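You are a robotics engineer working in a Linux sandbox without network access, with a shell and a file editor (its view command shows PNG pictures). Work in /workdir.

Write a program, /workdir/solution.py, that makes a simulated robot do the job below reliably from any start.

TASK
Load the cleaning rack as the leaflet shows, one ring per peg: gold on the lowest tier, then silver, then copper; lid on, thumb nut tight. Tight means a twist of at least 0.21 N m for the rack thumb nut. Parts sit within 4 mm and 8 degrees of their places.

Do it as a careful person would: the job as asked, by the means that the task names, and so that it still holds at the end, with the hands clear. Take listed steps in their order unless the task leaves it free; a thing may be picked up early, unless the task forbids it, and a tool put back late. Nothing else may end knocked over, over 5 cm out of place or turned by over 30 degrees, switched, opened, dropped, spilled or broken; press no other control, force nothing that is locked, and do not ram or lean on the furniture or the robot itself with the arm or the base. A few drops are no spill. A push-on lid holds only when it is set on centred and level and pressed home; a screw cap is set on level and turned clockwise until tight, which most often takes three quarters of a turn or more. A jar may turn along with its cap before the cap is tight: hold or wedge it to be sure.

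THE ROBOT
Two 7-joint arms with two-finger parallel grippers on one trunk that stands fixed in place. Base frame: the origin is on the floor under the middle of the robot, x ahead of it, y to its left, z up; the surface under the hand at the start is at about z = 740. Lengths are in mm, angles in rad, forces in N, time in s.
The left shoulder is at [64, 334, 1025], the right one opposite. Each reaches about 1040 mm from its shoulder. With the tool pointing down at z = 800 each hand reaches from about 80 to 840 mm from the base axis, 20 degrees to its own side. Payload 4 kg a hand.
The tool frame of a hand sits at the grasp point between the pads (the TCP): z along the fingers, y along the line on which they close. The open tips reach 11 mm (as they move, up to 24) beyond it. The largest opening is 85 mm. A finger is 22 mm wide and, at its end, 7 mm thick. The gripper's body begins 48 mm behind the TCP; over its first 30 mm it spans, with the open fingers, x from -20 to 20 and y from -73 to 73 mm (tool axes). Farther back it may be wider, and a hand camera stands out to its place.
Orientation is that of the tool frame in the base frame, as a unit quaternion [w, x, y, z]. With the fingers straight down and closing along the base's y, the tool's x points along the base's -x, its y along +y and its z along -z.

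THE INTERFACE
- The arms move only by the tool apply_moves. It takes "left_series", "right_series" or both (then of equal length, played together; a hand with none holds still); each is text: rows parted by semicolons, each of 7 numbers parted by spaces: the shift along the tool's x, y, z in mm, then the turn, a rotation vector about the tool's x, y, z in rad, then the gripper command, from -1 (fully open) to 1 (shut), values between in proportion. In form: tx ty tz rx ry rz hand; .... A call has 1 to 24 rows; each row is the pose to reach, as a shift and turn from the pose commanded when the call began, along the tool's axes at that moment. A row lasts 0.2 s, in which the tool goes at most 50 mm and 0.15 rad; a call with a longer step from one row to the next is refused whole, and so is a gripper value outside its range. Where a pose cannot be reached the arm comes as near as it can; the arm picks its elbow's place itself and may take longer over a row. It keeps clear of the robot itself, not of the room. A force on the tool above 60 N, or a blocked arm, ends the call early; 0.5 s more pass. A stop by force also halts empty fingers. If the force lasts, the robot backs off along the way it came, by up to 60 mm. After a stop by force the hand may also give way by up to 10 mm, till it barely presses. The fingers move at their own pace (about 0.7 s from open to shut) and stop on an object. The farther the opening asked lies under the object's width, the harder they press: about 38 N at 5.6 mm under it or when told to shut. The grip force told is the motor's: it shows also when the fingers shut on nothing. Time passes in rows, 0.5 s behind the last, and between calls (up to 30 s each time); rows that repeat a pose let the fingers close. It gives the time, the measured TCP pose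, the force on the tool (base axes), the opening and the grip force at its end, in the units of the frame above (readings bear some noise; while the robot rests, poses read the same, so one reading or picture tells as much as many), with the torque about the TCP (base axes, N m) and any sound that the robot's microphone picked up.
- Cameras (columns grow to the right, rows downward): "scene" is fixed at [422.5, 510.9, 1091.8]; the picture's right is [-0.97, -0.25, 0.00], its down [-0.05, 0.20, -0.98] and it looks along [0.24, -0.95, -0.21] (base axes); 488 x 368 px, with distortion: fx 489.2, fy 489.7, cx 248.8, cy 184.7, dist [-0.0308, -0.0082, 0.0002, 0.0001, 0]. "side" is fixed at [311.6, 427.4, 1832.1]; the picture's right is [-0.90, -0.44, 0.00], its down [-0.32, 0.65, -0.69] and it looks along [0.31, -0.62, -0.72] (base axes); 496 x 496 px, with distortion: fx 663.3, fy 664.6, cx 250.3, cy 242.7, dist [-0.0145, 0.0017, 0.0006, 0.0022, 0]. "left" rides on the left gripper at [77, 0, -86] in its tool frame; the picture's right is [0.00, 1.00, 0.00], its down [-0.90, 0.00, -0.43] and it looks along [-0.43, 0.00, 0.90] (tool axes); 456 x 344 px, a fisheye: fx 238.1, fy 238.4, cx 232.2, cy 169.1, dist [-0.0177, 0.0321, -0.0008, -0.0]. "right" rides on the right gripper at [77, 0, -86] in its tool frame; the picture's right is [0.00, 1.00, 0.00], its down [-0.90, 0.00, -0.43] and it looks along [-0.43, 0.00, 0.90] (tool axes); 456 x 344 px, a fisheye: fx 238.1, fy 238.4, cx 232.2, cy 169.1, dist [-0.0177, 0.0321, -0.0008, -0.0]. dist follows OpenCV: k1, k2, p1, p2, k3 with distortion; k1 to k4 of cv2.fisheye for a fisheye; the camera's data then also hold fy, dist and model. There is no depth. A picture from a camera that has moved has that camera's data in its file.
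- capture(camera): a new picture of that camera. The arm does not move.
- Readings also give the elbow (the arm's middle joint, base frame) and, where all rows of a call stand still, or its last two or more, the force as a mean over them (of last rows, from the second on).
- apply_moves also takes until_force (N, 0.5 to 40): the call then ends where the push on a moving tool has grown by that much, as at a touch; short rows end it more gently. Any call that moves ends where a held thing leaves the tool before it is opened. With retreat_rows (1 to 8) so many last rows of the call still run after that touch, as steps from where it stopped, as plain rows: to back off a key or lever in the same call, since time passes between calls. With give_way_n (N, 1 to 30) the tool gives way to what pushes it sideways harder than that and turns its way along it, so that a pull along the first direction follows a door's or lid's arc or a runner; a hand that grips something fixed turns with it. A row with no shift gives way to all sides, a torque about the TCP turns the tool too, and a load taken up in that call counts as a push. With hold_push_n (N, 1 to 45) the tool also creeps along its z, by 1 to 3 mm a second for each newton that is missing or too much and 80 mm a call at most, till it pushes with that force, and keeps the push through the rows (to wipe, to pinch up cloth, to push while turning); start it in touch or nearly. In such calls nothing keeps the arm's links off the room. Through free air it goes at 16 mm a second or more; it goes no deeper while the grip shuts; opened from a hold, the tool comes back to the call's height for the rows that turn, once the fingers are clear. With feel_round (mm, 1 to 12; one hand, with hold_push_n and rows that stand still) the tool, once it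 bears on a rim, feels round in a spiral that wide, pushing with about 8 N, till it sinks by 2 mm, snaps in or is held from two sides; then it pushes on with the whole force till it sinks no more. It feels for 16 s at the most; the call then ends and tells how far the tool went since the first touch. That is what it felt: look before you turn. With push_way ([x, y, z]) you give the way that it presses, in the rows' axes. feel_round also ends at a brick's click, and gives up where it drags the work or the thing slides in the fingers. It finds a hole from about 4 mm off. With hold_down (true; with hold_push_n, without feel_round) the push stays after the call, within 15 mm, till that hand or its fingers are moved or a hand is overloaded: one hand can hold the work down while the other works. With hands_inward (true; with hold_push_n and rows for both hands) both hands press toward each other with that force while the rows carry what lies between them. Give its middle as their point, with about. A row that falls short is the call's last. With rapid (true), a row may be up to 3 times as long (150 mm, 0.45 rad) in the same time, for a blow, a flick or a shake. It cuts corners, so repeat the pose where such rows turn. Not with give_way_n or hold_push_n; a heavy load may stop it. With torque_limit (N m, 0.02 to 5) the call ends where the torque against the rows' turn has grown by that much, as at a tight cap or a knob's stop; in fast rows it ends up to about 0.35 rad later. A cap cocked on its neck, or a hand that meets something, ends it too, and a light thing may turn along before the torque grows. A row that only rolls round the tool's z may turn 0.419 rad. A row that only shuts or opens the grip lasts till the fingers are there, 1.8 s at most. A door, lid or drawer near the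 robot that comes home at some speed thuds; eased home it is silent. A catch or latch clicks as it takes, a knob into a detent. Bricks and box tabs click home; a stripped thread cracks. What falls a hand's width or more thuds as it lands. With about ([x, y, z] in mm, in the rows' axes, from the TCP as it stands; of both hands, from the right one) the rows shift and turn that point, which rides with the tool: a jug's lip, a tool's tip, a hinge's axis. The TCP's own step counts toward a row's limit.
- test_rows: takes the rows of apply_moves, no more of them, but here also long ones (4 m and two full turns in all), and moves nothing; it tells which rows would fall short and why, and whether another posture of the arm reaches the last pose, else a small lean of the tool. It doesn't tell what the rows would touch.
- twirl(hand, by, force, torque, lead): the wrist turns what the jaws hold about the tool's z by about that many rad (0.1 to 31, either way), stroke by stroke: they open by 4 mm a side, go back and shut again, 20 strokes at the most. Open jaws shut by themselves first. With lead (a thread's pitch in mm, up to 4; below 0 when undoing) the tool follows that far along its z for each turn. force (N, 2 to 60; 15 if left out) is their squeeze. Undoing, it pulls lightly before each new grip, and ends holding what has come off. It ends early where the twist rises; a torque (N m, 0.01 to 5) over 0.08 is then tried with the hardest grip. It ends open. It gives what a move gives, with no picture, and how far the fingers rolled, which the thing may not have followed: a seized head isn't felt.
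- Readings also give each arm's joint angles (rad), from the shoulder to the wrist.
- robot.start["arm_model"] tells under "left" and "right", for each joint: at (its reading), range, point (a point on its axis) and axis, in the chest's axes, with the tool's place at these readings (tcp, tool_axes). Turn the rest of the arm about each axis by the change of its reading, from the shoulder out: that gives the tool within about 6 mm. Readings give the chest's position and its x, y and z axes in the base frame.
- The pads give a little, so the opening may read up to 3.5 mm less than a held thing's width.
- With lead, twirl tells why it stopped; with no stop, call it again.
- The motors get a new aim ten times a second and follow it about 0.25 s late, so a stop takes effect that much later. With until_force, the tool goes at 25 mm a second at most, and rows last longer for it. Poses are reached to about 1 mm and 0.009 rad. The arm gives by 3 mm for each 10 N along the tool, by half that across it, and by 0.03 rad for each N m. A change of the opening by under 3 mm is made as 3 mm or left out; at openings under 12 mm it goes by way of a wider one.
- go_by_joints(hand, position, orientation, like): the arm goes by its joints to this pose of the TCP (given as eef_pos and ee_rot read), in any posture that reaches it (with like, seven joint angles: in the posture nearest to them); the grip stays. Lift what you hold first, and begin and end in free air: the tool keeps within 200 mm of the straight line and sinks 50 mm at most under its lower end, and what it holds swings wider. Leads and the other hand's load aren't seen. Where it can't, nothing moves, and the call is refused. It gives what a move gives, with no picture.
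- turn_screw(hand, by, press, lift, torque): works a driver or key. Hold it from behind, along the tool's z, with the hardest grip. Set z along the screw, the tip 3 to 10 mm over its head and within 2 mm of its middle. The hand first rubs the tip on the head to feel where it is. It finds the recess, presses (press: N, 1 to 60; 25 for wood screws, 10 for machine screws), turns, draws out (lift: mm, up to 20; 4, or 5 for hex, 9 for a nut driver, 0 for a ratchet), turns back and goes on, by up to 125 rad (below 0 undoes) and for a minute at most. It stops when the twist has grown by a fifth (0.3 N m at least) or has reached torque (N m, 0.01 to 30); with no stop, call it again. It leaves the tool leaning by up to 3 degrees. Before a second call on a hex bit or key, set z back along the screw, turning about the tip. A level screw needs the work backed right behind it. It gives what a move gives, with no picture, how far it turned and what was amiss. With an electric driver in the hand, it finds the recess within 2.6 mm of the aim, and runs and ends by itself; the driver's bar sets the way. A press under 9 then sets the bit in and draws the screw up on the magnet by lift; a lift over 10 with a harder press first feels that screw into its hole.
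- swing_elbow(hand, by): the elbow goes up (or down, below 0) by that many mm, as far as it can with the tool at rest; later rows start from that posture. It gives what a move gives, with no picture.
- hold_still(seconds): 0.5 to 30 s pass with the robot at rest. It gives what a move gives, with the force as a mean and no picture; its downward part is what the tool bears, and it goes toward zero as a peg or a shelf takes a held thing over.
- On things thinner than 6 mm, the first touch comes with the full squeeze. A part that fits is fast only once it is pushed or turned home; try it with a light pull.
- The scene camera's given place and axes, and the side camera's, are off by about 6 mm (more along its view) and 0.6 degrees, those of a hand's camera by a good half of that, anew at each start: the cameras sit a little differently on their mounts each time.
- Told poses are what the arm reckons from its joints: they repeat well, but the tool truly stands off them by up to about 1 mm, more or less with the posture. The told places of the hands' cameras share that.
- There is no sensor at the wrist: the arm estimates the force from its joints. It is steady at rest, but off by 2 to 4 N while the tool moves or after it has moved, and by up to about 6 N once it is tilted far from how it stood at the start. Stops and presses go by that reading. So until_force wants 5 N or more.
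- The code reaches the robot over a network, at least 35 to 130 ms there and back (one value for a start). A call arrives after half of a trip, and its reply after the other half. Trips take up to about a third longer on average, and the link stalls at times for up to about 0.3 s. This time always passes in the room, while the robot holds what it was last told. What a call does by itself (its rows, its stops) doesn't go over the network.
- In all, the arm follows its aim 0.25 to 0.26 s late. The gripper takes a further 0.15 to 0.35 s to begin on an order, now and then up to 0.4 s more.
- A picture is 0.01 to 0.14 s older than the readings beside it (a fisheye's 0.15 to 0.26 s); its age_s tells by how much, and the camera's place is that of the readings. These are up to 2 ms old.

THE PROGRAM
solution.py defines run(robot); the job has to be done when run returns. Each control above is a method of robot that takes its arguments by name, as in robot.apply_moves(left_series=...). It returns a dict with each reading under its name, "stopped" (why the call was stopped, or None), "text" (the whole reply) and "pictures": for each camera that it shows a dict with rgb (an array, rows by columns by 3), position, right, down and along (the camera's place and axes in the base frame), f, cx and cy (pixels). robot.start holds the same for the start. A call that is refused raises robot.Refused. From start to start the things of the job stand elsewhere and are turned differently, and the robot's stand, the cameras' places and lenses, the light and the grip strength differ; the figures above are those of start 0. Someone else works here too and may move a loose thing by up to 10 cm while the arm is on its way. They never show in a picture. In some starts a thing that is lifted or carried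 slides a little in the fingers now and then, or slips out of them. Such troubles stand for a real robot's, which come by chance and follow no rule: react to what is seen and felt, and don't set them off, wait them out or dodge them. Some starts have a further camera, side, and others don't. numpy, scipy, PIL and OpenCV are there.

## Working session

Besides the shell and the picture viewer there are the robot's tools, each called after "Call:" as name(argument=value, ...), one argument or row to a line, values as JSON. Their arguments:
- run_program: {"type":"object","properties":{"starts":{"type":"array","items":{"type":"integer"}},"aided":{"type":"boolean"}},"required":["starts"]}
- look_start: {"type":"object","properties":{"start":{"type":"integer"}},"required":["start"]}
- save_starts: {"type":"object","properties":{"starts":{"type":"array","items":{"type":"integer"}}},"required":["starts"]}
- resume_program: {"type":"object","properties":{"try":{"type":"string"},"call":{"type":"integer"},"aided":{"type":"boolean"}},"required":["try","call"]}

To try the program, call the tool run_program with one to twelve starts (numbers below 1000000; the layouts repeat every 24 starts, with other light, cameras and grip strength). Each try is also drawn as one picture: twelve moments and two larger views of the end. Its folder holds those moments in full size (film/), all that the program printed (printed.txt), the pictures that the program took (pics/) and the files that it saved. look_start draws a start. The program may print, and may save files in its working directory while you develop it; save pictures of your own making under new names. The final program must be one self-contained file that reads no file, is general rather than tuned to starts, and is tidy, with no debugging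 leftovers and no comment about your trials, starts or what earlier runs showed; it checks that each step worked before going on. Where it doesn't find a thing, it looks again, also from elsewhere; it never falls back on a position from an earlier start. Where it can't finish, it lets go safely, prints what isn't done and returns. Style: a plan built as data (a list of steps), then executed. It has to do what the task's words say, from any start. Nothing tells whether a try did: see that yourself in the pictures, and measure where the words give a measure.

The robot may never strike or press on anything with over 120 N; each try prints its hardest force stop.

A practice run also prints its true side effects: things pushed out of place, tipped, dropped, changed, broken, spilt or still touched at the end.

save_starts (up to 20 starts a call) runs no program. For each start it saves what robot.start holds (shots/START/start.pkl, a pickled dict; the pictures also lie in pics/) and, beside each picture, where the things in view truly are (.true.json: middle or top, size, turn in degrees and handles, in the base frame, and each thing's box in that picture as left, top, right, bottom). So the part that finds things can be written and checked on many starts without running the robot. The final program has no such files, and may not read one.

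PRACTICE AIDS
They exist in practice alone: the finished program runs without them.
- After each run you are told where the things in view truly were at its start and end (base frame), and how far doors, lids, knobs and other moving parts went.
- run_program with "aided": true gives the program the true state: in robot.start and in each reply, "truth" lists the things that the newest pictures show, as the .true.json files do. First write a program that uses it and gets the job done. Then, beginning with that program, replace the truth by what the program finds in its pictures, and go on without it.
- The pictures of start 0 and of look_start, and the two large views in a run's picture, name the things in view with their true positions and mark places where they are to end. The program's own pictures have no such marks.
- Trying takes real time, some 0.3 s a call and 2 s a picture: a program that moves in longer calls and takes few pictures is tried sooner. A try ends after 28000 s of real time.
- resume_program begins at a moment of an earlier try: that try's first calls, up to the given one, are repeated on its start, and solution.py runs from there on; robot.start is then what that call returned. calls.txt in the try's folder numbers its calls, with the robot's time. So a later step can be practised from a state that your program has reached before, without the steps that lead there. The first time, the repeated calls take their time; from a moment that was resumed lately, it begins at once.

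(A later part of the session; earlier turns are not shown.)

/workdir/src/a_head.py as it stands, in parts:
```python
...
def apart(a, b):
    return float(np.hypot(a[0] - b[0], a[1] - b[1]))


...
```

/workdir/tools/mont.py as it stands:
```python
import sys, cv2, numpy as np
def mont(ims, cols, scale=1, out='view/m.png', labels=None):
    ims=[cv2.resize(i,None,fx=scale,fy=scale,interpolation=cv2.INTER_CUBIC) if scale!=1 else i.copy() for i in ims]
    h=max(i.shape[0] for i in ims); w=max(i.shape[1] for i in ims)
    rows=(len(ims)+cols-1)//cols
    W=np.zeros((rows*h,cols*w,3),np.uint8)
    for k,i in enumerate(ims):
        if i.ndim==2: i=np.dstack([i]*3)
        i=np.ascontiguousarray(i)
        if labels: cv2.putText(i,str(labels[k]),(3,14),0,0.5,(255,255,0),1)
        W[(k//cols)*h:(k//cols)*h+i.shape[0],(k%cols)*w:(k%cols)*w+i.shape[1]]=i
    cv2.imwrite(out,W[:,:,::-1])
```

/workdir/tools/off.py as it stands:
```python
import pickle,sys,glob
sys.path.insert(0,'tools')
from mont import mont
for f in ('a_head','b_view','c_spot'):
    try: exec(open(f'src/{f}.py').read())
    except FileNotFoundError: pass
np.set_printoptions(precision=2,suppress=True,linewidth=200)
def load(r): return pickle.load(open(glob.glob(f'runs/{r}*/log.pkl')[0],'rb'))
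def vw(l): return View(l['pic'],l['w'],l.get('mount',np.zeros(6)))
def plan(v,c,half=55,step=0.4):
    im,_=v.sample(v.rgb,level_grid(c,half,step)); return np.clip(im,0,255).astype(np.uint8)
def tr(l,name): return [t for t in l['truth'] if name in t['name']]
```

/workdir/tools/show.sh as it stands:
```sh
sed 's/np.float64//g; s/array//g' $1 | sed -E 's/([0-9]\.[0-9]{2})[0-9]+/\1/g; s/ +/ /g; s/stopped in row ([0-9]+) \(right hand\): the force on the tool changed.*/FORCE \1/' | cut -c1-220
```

```bash
cd /workdir && bash tools/show.sh runs/010_start10/out.txt | grep -E "^(spin|held|onpeg|slide|bottom|dh)" | head -50 | cut -c1-190; python3 - <<'EOF'
exec(open('tools/off.py').read())
L=load('010_start10')
for i,l in enumerate(L):
    if l['tag'].startswith('rack') or l['tag']=='done':
        print(i,l['tag'],[(t['name'][-5:],t['centre'][2],t['yaw']) for t in l['truth'] if any(k in t['name'] for k in('stand','tier','lid','ring')) and apart(t['centre'],l['pic']['position'])<40])
ims=[];lab=[]
for i,l in enumerate(L):
    if l['tag'] in('rack1','rack2','rack3','overpeg','over') and len(ims)<12 and i>8:
        ims.append(l['pic']['rgb']);lab.append('%d %s'%(i,l['tag']))
mont(ims,4,1,'view/m.png',lab)
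EOF
```

```text
dh 5.23
slide dt 5.8 n 24 err [-0.2 0. 4.04] [ 0.1 0.24 -0.14] p [ 714.8 -375.1 792.1] f [1.8 0. 1.6] w 16.3 25.0 FORCE 24
bottom [ 722.63 -375.4 752.09]
held [-0.19 0.82 7.5 ] ((0.73), 0.68, 0.88) tier (([ 722.85, -374.35, 753.5 ]), (0.51), 0.82, 0.83) ((116.92), 0.83) 0.02
onpeg dt 2.7 n 10 err [-0.02 0.36 0.5 ] [ 0.09 -0.19 0.04] p [ 702.2 -406. 784.1] f [ 0.6 -0.6 0.5] w 22.1 24.5 
held [0.14 0.98 7.5 ] ((0.14), 0.87, 0.86) tier (([ 722.67, -374.58, 753.5 ]), (0.55), 0.80, 0.78) ((116.84), 0.82) -0.05
onpeg dt 2.7 n 10 err [-0.08 0.06 -0.2 ] [ 0.15 -0.17 0.07] p [ 705.2 -341.6 783.7] f [-0.4 0.4 1.2] w 22.1 24.9 
spin p [ 719.9 -369.6 793.8] f [-2.2 -1.5 0.6] w 16.0 25.6 
held [-0.84 0.88 7.5 ] ((0.08), 0.85, 0.85) tier (([ 721.77, -374.13, 753.5 ]), (0.47), 0.84, 0.60) ((116.27), 0.52) -0.02
onpeg dt 1.1 n 24 err [10.73 60.7 24.5 ] [-12.8 0.02 15.31] p [ 710.3 -344.3 933.3] f [1. 0.2 0.5] w 22.1 25.1 ['right hand out of reach, approached as far as the arm can: row 2 (row 2: join
dh -17.09
slide dt 4.2 n 18 err [0. 0.3 3.86] [0.13 0.27 0.18] p [ 714.3 -375.1 822.1] f [ 0. -0.4 4.2] w 16.3 24.3 
bottom [ 721.57 -374.85 782.93]
held [-0.45 1.6 7.5 ] ((-0.05), 0.89, 0.77) tier (([ 722.09, -374.56, 784.5 ]), (0.64), 0.95, 0.91) ((116.39), 0.41) 0.19
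onpeg dt 1.1 n 24 err [-33.72 52.77 23.7 ] [-11.29 0.09 13.67] p [ 665.5 -353.7 931. ] f [1.6 0. 0.1] w 22.1 24.5 ['right hand out of reach, approached as far as the arm can: row 2 (row 2: j
held [0.29 1.81 7.5 ] ((0.21), 0.87, 0.83) tier (([ 722.39, -374.32, 784.5 ]), (0.64), 0.92, 0.90) ((116.39), 0.64) 0.19
onpeg dt 2.8 n 10 err [-0.12 0.07 -0.3 ] [-0.11 -0.19 0.26] p [ 705.1 -341.4 813.3] f [-0.7 0.9 1.5] w 22.1 24.2 
6 rack0 [('stand', 807.0, -140.0)]
11 rack1 [('stand', 807.0, -140.0), (' tier', 767.0, -33.0)]
20 rack1 [('stand', 807.0, -140.0), (' ring', 759.0, -48.0), (' ring', 759.0, -156.0), (' tier', 767.0, -33.0)]
22 rack1 [('stand', 807.0, -140.0), (' ring', 759.0, -168.0), (' ring', 759.0, 84.0), (' tier', 767.0, -153.0)]
27 rack1 [('stand', 807.0, -140.0), (' ring', 759.0, -168.0), (' ring', 759.0, 84.0), (' tier', 767.0, -153.0)]
32 rack2 [('stand', 807.0, -140.0), (' ring', 759.0, -168.0), (' ring', 759.0, 84.0), (' tier', 798.0, -33.0), (' tier', 767.0, -153.0)]
41 rack2 [('stand', 807.0, -140.0), (' ring', 759.0, -168.0), (' ring', 759.0, 84.0), (' tier', 799.0, -33.0), (' ring', 790.0, -168.0), (' tier', 767.0, -153.0)]
```

View /workdir/view/m.png

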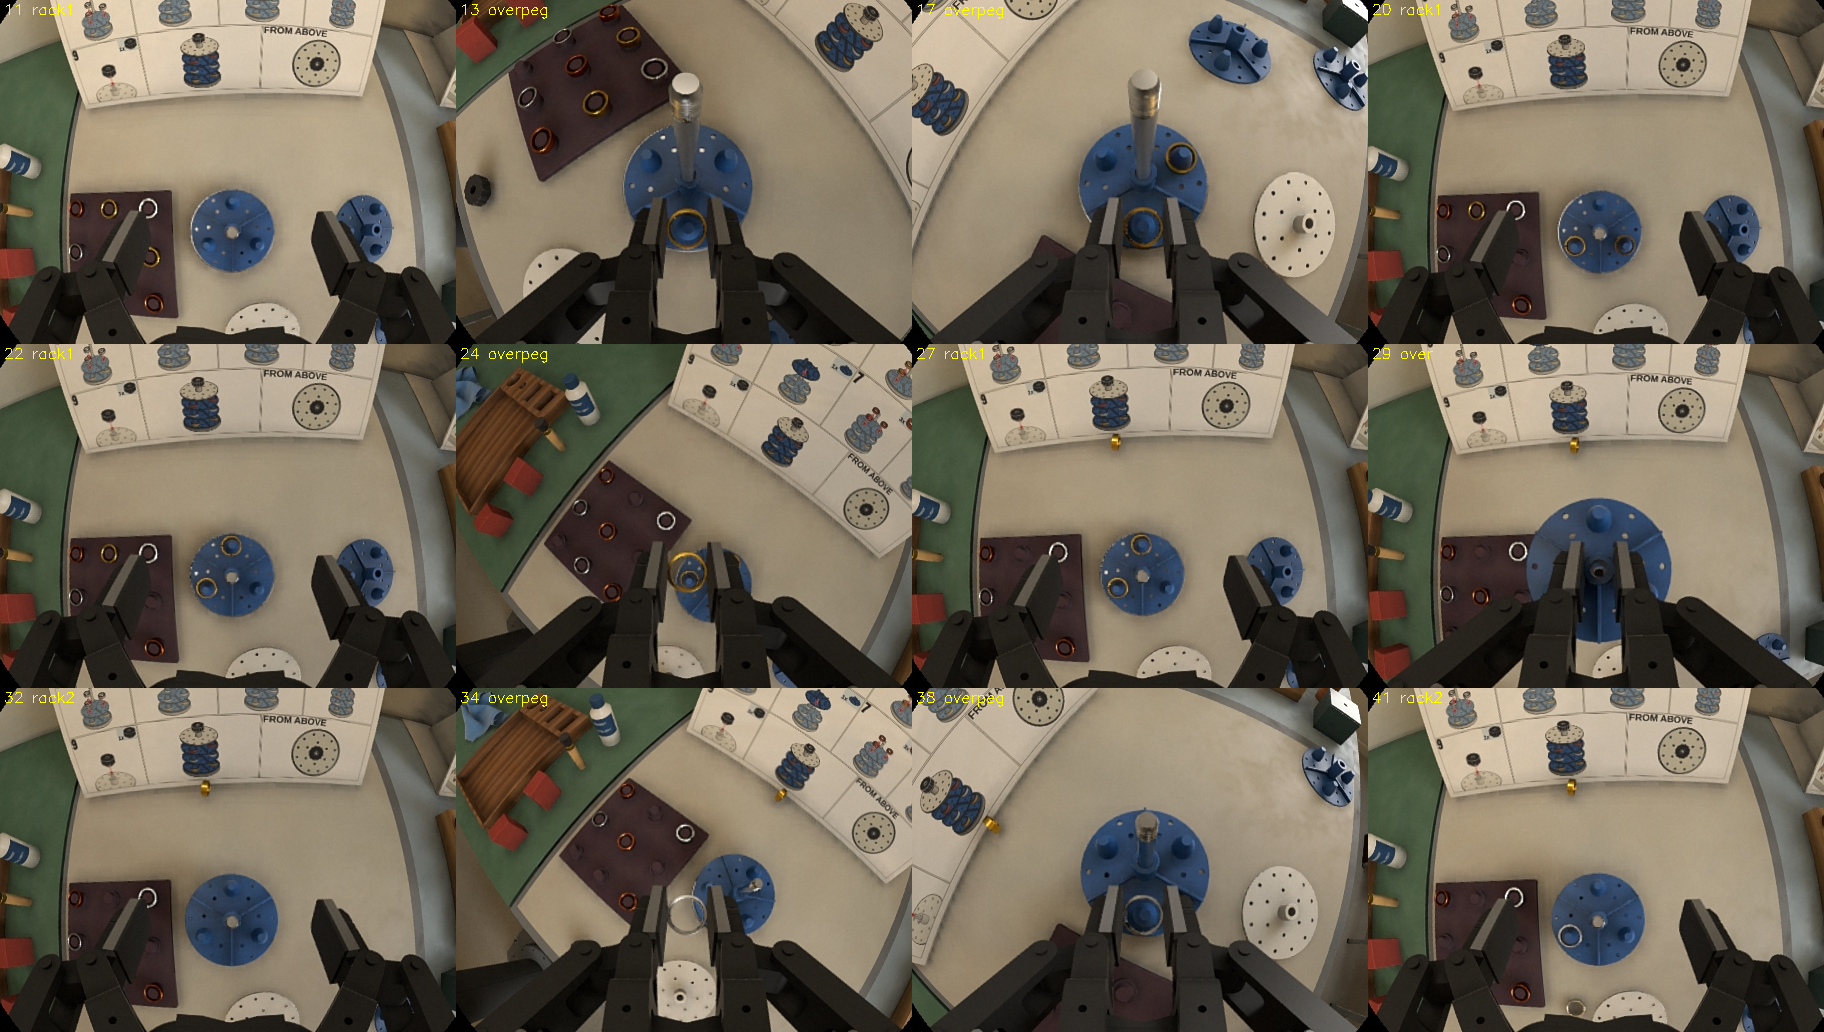

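```bash
cd /workdir && for r in 017_start2 018_start2 019_start10; do echo "== $r"; sed -n '/^def run/,$p' runs/$r/solution.py; bash tools/show.sh runs/$r/out.txt | cut -c1-150 | head -42; done
```

```text
== 017_start2
def run(robot):
    sys.stdout = open('out.txt', 'w', buffering=1)
    A = Arm(robot); A.grip = 1 - 2 * 45 / 85
    def yaws():
        A.look('t'); return 'nut', A.get('nut')[1]['yaw'], A.get('nut')[1]['centre'], 'stand', A.get('stand')[1]['yaw'], 'lid', A.get('lid')[1]['yaw'], 'rel', wrap(A.get('nut')[1]['yaw'] - A.get('stand')[1]['yaw'])
    for by in (14, 5):
        r = A.take(robot.twirl(hand='right', by=by, force=10, lead=1.25)); A.say('twirl'); print(*yaws())
    A.go(A.p, attitude(60, 0)); A.go(at(A.p, 890), attitude(150, 0), hold=1, tag='back')
    A.go(opening=0, hold=1, tag='shut')
    for k in range(50):
        r = A.send([[0, 0, 0.01 * j, 0, 0, 0.05 * j, 1] for j in (1, 2)])
        print('h %.0f' % bearing(A.R[:, 0]), 'z', A.p[2], 'f', A.f, 'Mz', A.m[2], 'w', A.w, *yaws())
twirl p [ 741.5 -328.6 889.7] f [ 0. -1.4 -0.5] m [0.36 0.08 0.08] w 44.6 0.0 ['fingers rolled: 13.99', 'strokes: 6']
nut -63.0 [742.0, -329.0, 872.0] stand 138.0 lid 20.0 rel 159.0
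twirl p [ 740. -325.7 889.3] f [-0.2 -2. -0.4] m [ 0.33 -0.03 0.11] w 44.6 0.0 ['fingers rolled: 4.99', 'strokes: 4']
nut 10.0 [738.0, -326.0, 872.0] stand 129.0 lid 10.0 rel -119.0
back dt 3.4 n 14 err [ 0. 0.4 -0.1] [ 0.05 -0.25 0.13] p [ 740. -325.2 889.9] f [ 0.2 -0.8 0.3] m [ 0.2 0.18 -0.03] w 44.6 0.1 
shut dt 1.6 n 2 err [-0.6 -1.8 0.3] [ 0.14 0.08 -0. ] p [ 739.4 -327. 890.2] f [-1.6 -2.8 0.6] m [0.14 0.16 0.08] w 30.2 38.8 
h 144 z 890.2 f [-0.1 -4.3 -0.4] Mz 0.01 w 30.2 nut 5.0 [738.0, -325.0, 872.0] stand 128.0 lid 9.0 rel -123.0
h 138 z 890.3 f [-2.8 -3.8 -0.2] Mz 0.04 w 30.2 nut -1.0 [738.0, -325.0, 872.0] stand 127.0 lid 9.0 rel -128.0
h 133 z 890.3 f [-2.7 -2.5 0.5] Mz -0.06 w 30.2 nut -6.0 [738.0, -324.0, 872.0] stand 126.0 lid 7.0 rel -132.0
h 127 z 890.3 f [-3.2 -2.4 1.2] Mz -0.05 w 30.2 nut -12.0 [738.0, -324.0, 872.0] stand 126.0 lid 7.0 rel -138.0
h 121 z 890.3 f [-2.8 -2.1 1.3] Mz 0.07 w 30.2 nut -18.0 [739.0, -324.0, 872.0] stand 126.0 lid 7.0 rel -144.0
h 116 z 890.3 f [-3.7 -2.2 1.5] Mz 0.1 w 30.2 nut -23.0 [739.0, -324.0, 872.0] stand 126.0 lid 7.0 rel -149.0
h 110 z 890.2 f [-3.7 -1.4 0.9] Mz -0.08 w 30.2 nut -29.0 [738.0, -324.0, 871.0] stand 126.0 lid 7.0 rel -155.0
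h 104 z 890.4 f [-2.7 -0.6 1.5] Mz 0.12 w 30.2 nut -34.0 [739.0, -323.0, 871.0] stand 124.0 lid 6.0 rel -158.0
h 98 z 890.5 f [-1.3 0.1 2.1] Mz 0.12 w 30.2 nut -40.0 [740.0, -323.0, 872.0] stand 124.0 lid 5.0 rel -164.0
h 93 z 890.4 f [0.1 1.4 0.1] Mz 0.04 w 30.2 nut -46.0 [740.0, -323.0, 871.0] stand 123.0 lid 4.0 rel -169.0
h 87 z 890.1 f [ 1.9 -1.3 0.3] Mz -0.02 w 30.2 nut -51.0 [740.0, -324.0, 871.0] stand 120.0 lid 2.0 rel -171.0
h 81 z 890.0 f [ 1.2 -1.6 2. ] Mz 0.0 w 30.2 nut -57.0 [741.0, -324.0, 871.0] stand 120.0 lid 2.0 rel -177.0
h 76 z 889.9 f [-2.1 -1.9 3.6] Mz 0.02 w 30.2 nut -63.0 [741.0, -324.0, 871.0] stand 120.0 lid 2.0 rel 177.0
h 70 z 889.9 f [-2.2 -1.5 2.9] Mz 0.12 w 30.2 nut -68.0 [741.0, -324.0, 871.0] stand 120.0 lid 1.0 rel 172.0
h 64 z 890.0 f [-2.8 -3.1 4.2] Mz 0.04 w 30.2 nut -74.0 [741.0, -324.0, 871.0] stand 120.0 lid 1.0 rel 166.0
h 58 z 890.0 f [-3.3 -3.3 4.3] Mz 0.02 w 29.9 nut -80.0 [741.0, -323.0, 871.0] stand 120.0 lid 1.0 rel 160.0
h 53 z 890.0 f [-2.2 -1.5 3. ] Mz 0.01 w 29.9 nut -85.0 [741.0, -323.0, 871.0] stand 119.0 lid 0.0 rel 156.0
h 47 z 889.9 f [-0.8 1.2 2.6] Mz 0.02 w 29.9 nut -91.0 [742.0, -322.0, 871.0] stand 117.0 lid -1.0 rel 152.0
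h 41 z 890.0 f [-1.8 1.1 3.2] Mz 0.03 w 29.9 nut -97.0 [742.0, -322.0, 871.0] stand 117.0 lid -2.0 rel 146.0
h 36 z 890.0 f [-0.1 0.9 2.7] Mz 0.03 w 29.9 nut -102.0 [742.0, -323.0, 871.0] stand 117.0 lid -2.0 rel 141.0
h 30 z 889.9 f [0.8 1.9 2.4] Mz 0.14 w 29.9 nut -108.0 [743.0, -322.0, 871.0] stand 116.0 lid -3.0 rel 136.0
h 24 z 890.1 f [0.5 0.9 2.9] Mz 0.04 w 29.9 nut -114.0 [743.0, -323.0, 871.0] stand 116.0 lid -3.0 rel 130.0
h 18 z 890.2 f [0.2 1. 2. ] Mz -0.01 w 29.9 nut -119.0 [743.0, -323.0, 871.0] stand 116.0 lid -3.0 rel 125.0
h 12 z 890.2 f [-0.4 1.9 2.5] Mz 0.1 w 29.9 nut -125.0 [743.0, -323.0, 871.0] stand 116.0 lid -3.0 rel 119.0
h 7 z 890.3 f [-0.5 2.2 2. ] Mz -0.01 w 29.9 nut -131.0 [743.0, -324.0, 872.0] stand 115.0 lid -3.0 rel 114.0
h 1 z 890.2 f [-0.1 1.6 1.8] Mz 0.1 w 29.9 nut -137.0 [744.0, -323.0, 871.0] stand 115.0 lid -4.0 rel 108.0
h -5 z 890.4 f [-0.4 1.7 2.6] Mz 0.0 w 29.9 nut -142.0 [743.0, -324.0, 872.0] stand 114.0 lid -4.0 rel 104.0
h -10 z 890.0 f [0. 3. 2.5] Mz 0.05 w 29.9 nut -148.0 [744.0, -324.0, 871.0] stand 114.0 lid -5.0 rel 98.0
h -16 z 890.3 f [2. 1.7 2.8] Mz 0.04 w 29.9 nut -154.0 [744.0, -324.0, 872.0] stand 113.0 lid -5.0 rel 93.0
h -22 z 890.6 f [2.7 0.7 2.5] Mz -0.04 w 29.9 nut -160.0 [744.0, -325.0, 872.0] stand 112.0 lid -6.0 rel 88.0
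h -28 z 890.5 f [3.6 0.1 3. ] Mz 0.12 w 30.2 nut -165.0 [744.0, -326.0, 872.0] stand 111.0 lid -8.0 rel 84.0
h -33 z 890.6 f [4.4 0. 1.7] Mz -0.08 w 30.2 nut -171.0 [744.0, -327.0, 872.0] stand 110.0 lid -9.0 rel 79.0
h -39 z 890.5 f [ 3.8 -1.2 1.8] Mz 0.0 w 29.9 nut -177.0 [744.0, -327.0, 872.0] stand 108.0 lid -11.0 rel 75.0
h -45 z 890.4 f [ 3.5 -2.9 1.1] Mz 0.12 w 30.2 nut 178.0 [744.0, -328.0, 872.0] stand 106.0 lid -13.0 rel 72.0
h -51 z 890.6 f [ 2.3 -2.3 1.7] Mz 0.19 w 30.2 nut 172.0 [743.0, -329.0, 872.0] stand 105.0 lid -14.0 rel 67.0
h -56 z 890.8 f [ 3.2 -3.5 0.8] Mz 0.06 w 29.9 nut 166.0 [743.0, -330.0, 872.0] stand 102.0 lid -17.0 rel 64.0
== 018_start2
def run(robot):
    sys.stdout = open('out.txt', 'w', buffering=1)
    A = Arm(robot); A.grip = 1
    def yaws():
        A.look('t'); return 'nut', A.get('nut')[1]['yaw'], A.get('nut')[1]['centre'], 'stand', A.get('stand')[1]['yaw'], 'lid', A.get('lid')[1]['yaw'], 'rel', wrap(A.get('nut')[1]['yaw'] - A.get('stand')[1]['yaw'])
    A.go(opening=45, hold=1); print(*yaws()); c = A.get('nut')[0]
    A.go(A.p, attitude(-30, 0)); A.go(at(c, 890), attitude(60 + (A.get('nut')[1]['yaw'] - 60 - 16) % 30, 0), hold=1, tag='back')
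    A.go(opening=0, hold=1, tag='shut')
    A.send([[0, 0, 0, 0, 0, 0, 1]] * 6, hold_push_n=9); A.say('push')
    for k in range(60):
        r = A.send([[0, 0, 0, 0, 0, 0.035, 1]], hold_push_n=9)
        print('h %.0f' % bearing(A.R[:, 0]), 'z', A.p[2], 'f', A.f, 'Mz', A.m[2], 'w', A.w, *(yaws() if k % 2 else ()), r.get('sound', ''), [k for k in r if not k.startswith(('left', 'right', 'chest', 'truth', 'text', 'pictures', 'clock', 'stopped'))])
    A.go(opening=45, hold=1); print(*yaws())
nut 88.0 [744.0, -327.0, 871.0] stand 40.0 lid -80.0 rel 48.0
back dt 3.7 n 15 err [ 0.5 -0.9 0.6] [-0.07 0.09 0.14] p [ 744.5 -327.9 890.6] f [-1.9 -2.3 -0.1] m [ 0.33 -0.21 -0.01] w 44.6 0.1 
shut dt 1.5 n 2 err [-0.6 0.4 0.1] [0.09 0.07 0. ] p [ 743.9 -327.5 890.7] f [-4.7 -1.7 0.7] m [ 0.35 -0.14 0.04] w 30.2 39.2 
push p [ 743.8 -327.4 890.7] f [-7.9 -2.3 8.9] m [ 0.32 -0.01 0.03] w 30.2 38.9 
h 70 z 890.9 f [-7.4 -0.9 9.2] Mz 0.07 w 30.2 []
h 68 z 890.7 f [-4.3 0.1 8.3] Mz 0.15 w 30.2 nut 84.0 [745.0, -325.0, 871.0] stand 37.0 lid -83.0 rel 47.0 []
h 66 z 890.8 f [-4.2 0.4 8. ] Mz 0.11 w 30.2 []
h 64 z 890.8 f [-5.1 0.5 9.4] Mz 0.2 w 30.2 nut 81.0 [746.0, -325.0, 871.0] stand 36.0 lid -84.0 rel 45.0 []
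h 62 z 890.8 f [-5. 0.1 9.3] Mz 0.13 w 30.2 []
h 60 z 890.8 f [-4.9 -0.2 9.5] Mz 0.11 w 30.2 nut 77.0 [746.0, -325.0, 871.0] stand 36.0 lid -84.0 rel 41.0 []
h 58 z 890.7 f [-2.2 -0.3 9.2] Mz 0.16 w 30.2 []
h 56 z 890.7 f [-2. -0.1 9.1] Mz 0.14 w 30.2 nut 73.0 [746.0, -325.0, 871.0] stand 36.0 lid -84.0 rel 37.0 []
h 55 z 890.7 f [-1.6 -0.3 8.8] Mz 0.18 w 30.2 []
h 52 z 890.7 f [-1.6 -0.3 9.6] Mz 0.34 w 30.2 nut 69.0 [746.0, -325.0, 871.0] stand 35.0 lid -85.0 rel 34.0 []
h 50 z 890.6 f [-2.8 -0.8 8.9] Mz 0.25 w 30.2 []
h 49 z 890.5 f [-2.4 -0.5 8. ] Mz 0.27 w 29.9 nut 68.0 [746.0, -325.0, 871.0] stand 35.0 lid -85.0 rel 33.0 []
h 46 z 890.4 f [-2.9 -0.2 9.6] Mz 0.26 w 29.9 []
h 44 z 890.3 f [-1.9 -0.2 7.2] Mz 0.19 w 29.9 nut 65.0 [746.0, -325.0, 871.0] stand 35.0 lid -85.0 rel 30.0 []
h 42 z 890.3 f [-3.3 0.2 9.3] Mz 0.23 w 29.9 []
h 40 z 890.2 f [-0.8 0.7 7.9] Mz 0.36 w 29.9 nut 63.0 [746.0, -324.0, 871.0] stand 35.0 lid -85.0 rel 28.0 []
h 39 z 890.2 f [-1.8 0.5 10. ] Mz 0.35 w 29.9 []
h 37 z 890.2 f [-1.9 1. 8.9] Mz 0.38 w 29.9 nut 60.0 [746.0, -325.0, 871.0] stand 34.0 lid -86.0 rel 26.0 []
h 35 z 890.1 f [-0.9 1.2 9.6] Mz 0.49 w 29.9 []
h 32 z 890.1 f [-0.6 1.4 10.3] Mz 0.51 w 29.9 nut 57.0 [747.0, -324.0, 871.0] stand 33.0 lid -87.0 rel 24.0 []
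h 30 z 889.6 f [0.4 0.5 8.7] Mz 0.38 w 29.9 []
h 28 z 889.6 f [-0.6 1.5 9.3] Mz 0.41 w 29.9 nut 54.0 [748.0, -325.0, 871.0] stand 32.0 lid -88.0 rel 22.0 []
h 26 z 889.6 f [0.5 0. 8.2] Mz 0.39 w 30.2 []
h 24 z 889.5 f [0.2 0. 9. ] Mz 0.42 w 30.2 nut 51.0 [748.0, -325.0, 871.0] stand 31.0 lid -89.0 rel 20.0 []
h 23 z 889.5 f [-0.4 -0.8 8.4] Mz 0.56 w 30.2 []
h 20 z 889.3 f [ 1.1 -0.1 9.8] Mz 0.45 w 30.2 nut 49.0 [748.0, -325.0, 871.0] stand 31.0 lid -90.0 rel 18.0 []
h 18 z 889.2 f [-0.1 -0.4 7.6] Mz 0.4 w 30.2 []
h 16 z 889.1 f [-1.1 -0.4 9.1] Mz 0.44 w 30.2 nut 48.0 [748.0, -325.0, 871.0] stand 30.0 lid -90.0 rel 18.0 []
h 14 z 888.9 f [-1. 0. 9.2] Mz 0.5 w 30.2 []
h 12 z 888.8 f [-1.3 -0.2 8.8] Mz 0.42 w 30.2 nut 48.0 [748.0, -325.0, 871.0] stand 30.0 lid -90.0 rel 18.0 []
h 10 z 888.7 f [-1.4 -0.4 8.2] Mz 0.3 w 30.2 []
h 8 z 888.4 f [-0.9 -0.2 8. ] Mz 0.27 w 30.2 nut 47.0 [748.0, -325.0, 871.0] stand 30.0 lid -90.0 rel 17.0 []
h 6 z 888.2 f [-0.8 -0.4 8.9] Mz 0.24 w 30.2 []
h 4 z 888.0 f [-0.1 -0.2 8.2] Mz 0.32 w 29.9 nut 47.0 [748.0, -325.0, 871.0] stand 30.0 lid -90.0 rel 17.0 []
h 2 z 887.9 f [-1.4 0.2 9.1] Mz 0.36 w 29.9 []
h 0 z 888.0 f [-0.2 -0.3 8.2] Mz 0.33 w 29.9 nut 46.0 [748.0, -325.0, 871.0] stand 30.0 lid -90.0 rel 16.0 []
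h -2 z 887.9 f [-1. 0.8 8.6] Mz 0.36 w 29.9 []
h -4 z 887.7 f [-0.7 -0.3 8.4] Mz 0.38 w 29.9 nut 44.0 [749.0, -325.0, 871.0] stand 29.0 lid -92.0 rel 15.0 []
== 019_start10
def run(robot):
    sys.stdout = open('out.txt', 'w', buffering=1)
    A = Arm(robot); A.grip = 1 - 2 * 45 / 85
    def yaws():
        A.look('t'); return 'nut', A.get('nut')[1]['yaw'], A.get('nut')[1]['centre'], 'stand', A.get('stand')[1]['yaw'], 'lid', A.get('lid')[1]['yaw'], 'rel', wrap(A.get('nut')[1]['yaw'] - A.get('stand')[1]['yaw'])
    print(*yaws()); c = np.array([725.7, -372.7, 873.0])
    def regrip():
        A.go(opening=45, hold=1); yaws()
        A.go(at(c, 890), attitude(45 + (A.get('nut')[1]['yaw'] - 45 - 16) % 30, 0), hold=1, tag='back')
        A.go(opening=0, hold=1, tag='shut')
    M = []
    for k in range(12):
        A.send([[0, 0, 0, 0, 0, -0.035, A.grip]]); M.append(A.m[2])
    print('base', M, np.mean(M))
    regrip()
    A.send([[0, 0, 0, 0, 0, 0, 1]] * 6, hold_push_n=7); A.say('push')
    for k in range(44):
        r = A.send([[0, 0, 0, 0, 0, 0.035, 1]], hold_push_n=7)
        print('h %.0f' % bearing(A.R[:, 0]), 'z', A.p[2], 'f', A.f, 'Mz', A.m[2], 'w', A.w, *(yaws() if k % 2 else ()))
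    for step in (0.1, 0.2, 0.4):
        regrip()
        A.send([[0, 0, 0, 0, 0, 0, 1]] * 6, hold_push_n=7); A.say('push')
        r = A.send([[0, 0, 0, 0, 0, step * j, 1] for j in range(1, int(1.6 / step) + 1)], hold_push_n=7)
        print('fast', step, 'z', A.p[2], 'f', A.f, 'Mz', A.m[2], 'w', A.w, *yaws())
    A.go(opening=45, hold=1); print(*yaws())
nut -76.0 [726.0, -373.0, 871.0] stand -147.0 lid -99.0 rel 71.0
base [(0.06), (0.1), (0.05), (-0.05), (-0.06), (-0.04), (-0.08), (-0.07), (0.0), (-0.01), (-0.02), (0.02)] -0.00
back dt 1.9 n 6 err [0.2 0.6 0.8] [-0.37 0.19 -0.15] p [ 725.9 -372.1 890.8] f [ 0.6 -2. 0.4] m [0.3 0.04 0.07] w 45.1 0.1 
shut dt 1.6 n 2 err [-0.1 -0.5 -0.6] [-0.06 0.1 0.1 ] p [ 725.8 -372.6 890.2] f [ 1.7 -1.5 0.8] m [ 0.19 0.15 -0.1 ] w 30.1 24.6 
push p [ 725.8 -372.7 890.2] f [-0.9 -1.6 7.2] m [ 0.31 0.3 -0.05] w 30.1 24.4 
h 56 z 890.2 f [-2.1 -0.4 7.9] Mz -0.09 w 30.1
h 54 z 890.2 f [-2.4 -0.6 6.1] Mz 0.0 w 30.1 nut -79.0 [726.0, -373.0, 871.0] stand -147.0 lid -99.0 rel 68.0
h 52 z 890.2 f [-1.9 -1.8 5.6] Mz 0.07 w 30.1
h 50 z 890.2 f [-1.1 -1.8 7.8] Mz 0.01 w 30.1 nut -83.0 [726.0, -373.0, 871.0] stand -147.0 lid -99.0 rel 64.0
h 48 z 890.2 f [-0.6 -3.3 7. ] Mz 0.06 w 30.1
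h 47 z 890.2 f [-1.2 -3.1 7.1] Mz 0.08 w 30.1 nut -87.0 [726.0, -373.0, 871.0] stand -147.0 lid -99.0 rel 60.0
h 44 z 890.1 f [-0.6 -1.7 6.1] Mz 0.21 w 30.1
h 42 z 890.1 f [-0.8 -1.8 7. ] Mz 0.06 w 30.1 nut -92.0 [726.0, -373.0, 871.0] stand -147.0 lid -99.0 rel 55.0
h 40 z 890.1 f [-1.6 -3.5 8. ] Mz 0.12 w 30.1
h 38 z 890.0 f [-2.4 -1.2 6.5] Mz 0.2 w 30.1 nut -95.0 [726.0, -373.0, 871.0] stand -147.0 lid -100.0 rel 52.0
h 36 z 890.0 f [-2. -1.3 7. ] Mz 0.22 w 30.1
h 34 z 890.0 f [-2.7 -0.6 6.8] Mz 0.11 w 30.1 nut -99.0 [726.0, -373.0, 871.0] stand -147.0 lid -100.0 rel 48.0
h 33 z 889.9 f [-0.5 0.2 6.4] Mz 0.18 w 30.1
h 31 z 889.9 f [-1.4 -1.6 7.1] Mz 0.24 w 30.1 nut -103.0 [726.0, -373.0, 871.0] stand -147.0 lid -100.0 rel 44.0
h 29 z 889.8 f [-3.1 -1.1 8.7] Mz 0.27 w 30.1
h 27 z 889.8 f [-2. -2.3 7.4] Mz 0.29 w 30.1 nut -106.0 [726.0, -373.0, 871.0] stand -147.0 lid -100.0 rel 41.0
h 25 z 889.8 f [ 0.2 -1.7 8.3] Mz 0.31 w 30.1
h 22 z 889.7 f [ 0.7 -1.2 6.8] Mz 0.31 w 30.4 nut -109.0 [726.0, -373.0, 871.0] stand -147.0 lid -100.0 rel 38.0
h 21 z 889.5 f [ 0.2 -1. 6.8] Mz 0.25 w 30.4
h 19 z 889.5 f [-0.2 -2.2 6.1] Mz 0.38 w 30.4 nut -112.0 [726.0, -372.0, 871.0] stand -148.0 lid -101.0 rel 36.0
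h 17 z 889.4 f [ 0.3 -2.7 6.4] Mz 0.4 w 30.4
h 14 z 889.3 f [-0.8 -2.3 6.2] Mz 0.32 w 30.4 nut -114.0 [726.0, -372.0, 871.0] stand -148.0 lid -101.0 rel 34.0
h 13 z 889.1 f [-1. -2.5 7.2] Mz 0.17 w 30.4
h 10 z 888.5 f [-1.1 -1.6 8.3] Mz 0.29 w 30.4 nut -115.0 [726.0, -372.0, 871.0] stand -148.0 lid -101.0 rel 33.0
h 9 z 888.2 f [-0.2 -0.9 5.9] Mz 0.19 w 30.4
h 6 z 888.2 f [ 0.2 -0.4 5.4] Mz 0.2 w 30.4 nut -115.0 [726.0, -372.0, 871.0] stand -148.0 lid -101.0 rel 33.0
h 4 z 888.0 f [1.8 0.5 5.4] Mz 0.05 w 30.4
h 2 z 887.7 f [-1.2 -0.1 7.5] Mz 0.06 w 30.4 nut -115.0 [726.0, -372.0, 871.0] stand -148.0 lid -101.0 rel 33.0
h 0 z 887.6 f [ 1.4 -0.7 7.1] Mz 0.14 w 30.1
h -2 z 887.4 f [ 0.8 -1.4 6.4] Mz 0.22 w 30.1 nut -115.0 [726.0, -372.0, 871.0] stand -148.0 lid -102.0 rel 33.0
h -3 z 887.3 f [-0.3 -1. 7.2] Mz 0.17 w 30.1
h -6 z 887.1 f [1.5 0.1 8. ] Mz 0.17 w 30.1 nut -116.0 [726.0, -372.0, 871.0] stand -148.0 lid -102.0 rel 32.0
h -7 z 887.1 f [ 0.5 -1.8 6.7] Mz 0.31 w 30.1
h -10 z 887.1 f [ 0.8 -1. 6.7] Mz 0.22 w 30.4 nut -117.0 [726.0, -372.0, 871.0] stand -149.0 lid -102.0 rel 32.0
h -12 z 886.9 f [ 0.3 -2.8 6.6] Mz 0.21 w 30.4
h -14 z 886.8 f [-0.5 -2.7 6. ] Mz 0.11 w 30.4 nut -117.0 [726.0, -372.0, 871.0] stand -149.0 lid -102.0 rel 32.0
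h -16 z 886.6 f [-1.2 -2.7 7.1] Mz 0.34 w 30.4
```

```bash
cd /workdir && ls runs/011_start10/pics | head -12; ls runs/011_start10/pics | wc -l; cat runs/011_start10/pics/$(ls runs/011_start10/pics | grep json | sed -n 7p) | head -c 700; echo; head -8 runs/011_start10/calls.txt | cut -c1-200; du -sh runs; df -h . | tail -1; python3 - <<'EOF'
exec(open('tools/off.py').read())
L=load('011_start10'); print(len(L), L[0]['pic'].keys(), [l['tag'] for l in L])
L=load('016_start2'); print(len(L), [l['tag'] for l in L])
EOF
```

```text
000_left.json
000_left.png
000_right.json
000_right.png
000_scene.json
000_scene.png
000_side.json
000_side.png
005_right.json
005_right.png
007_right.json
007_right.png
68
{"position": [560.8, -603.6, 920.2], "right": [-0.4832, -0.8755, 0.0051], "down": [-0.8475, 0.4662, -0.2538], "along": [0.2199, -0.1269, -0.9672], "f": 238.1, "cx": 232.2, "cy": 169.1, "fy": 238.4, "dist": [-0.0177, 0.0321, -0.0008, -0.0], "model": "fisheye", "age_s": 0.197}
1 3.2 s apply_moves
2 6.3 s apply_moves
3 8.1 s apply_moves
4 8.2 s capture
5 10.4 s apply_moves
6 10.4 s capture
7 12.0 s apply_moves
8 12.1 s capture
450M	runs
/dev/vda        252G  1.9G   80G   3% /
30 dict_keys(['position', 'right', 'down', 'along', 'f', 'cx', 'cy', 'fy', 'dist', 'model', 'age_s', 'rgb']) ['survey', 'cal', 'cal', 'cal', 'cal', 'cal', 'rack0', 'tier', 'over', 'in', 'seated', 'rack1', 'tier', 'over', 'in', 'seated', 'rack2', 'tier', 'over', 'in', 'seated', 'rack3', 'lid', 'over', 'in', 'seated', 'done', 'nut', 'over', 'in']
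32 ['survey', 'cal', 'cal', 'cal', 'cal', 'cal', 'rack0', 'tier', 'over', 'in', 'seated', 'rack1', 'tier', 'over', 'in', 'seated', 'rack2', 'tier', 'over', 'in', 'seated', 'rack3', 'lid', 'over', 'in', 'seated', 'done', 'nut', 'over', 'in', 'free', 'tw']
```

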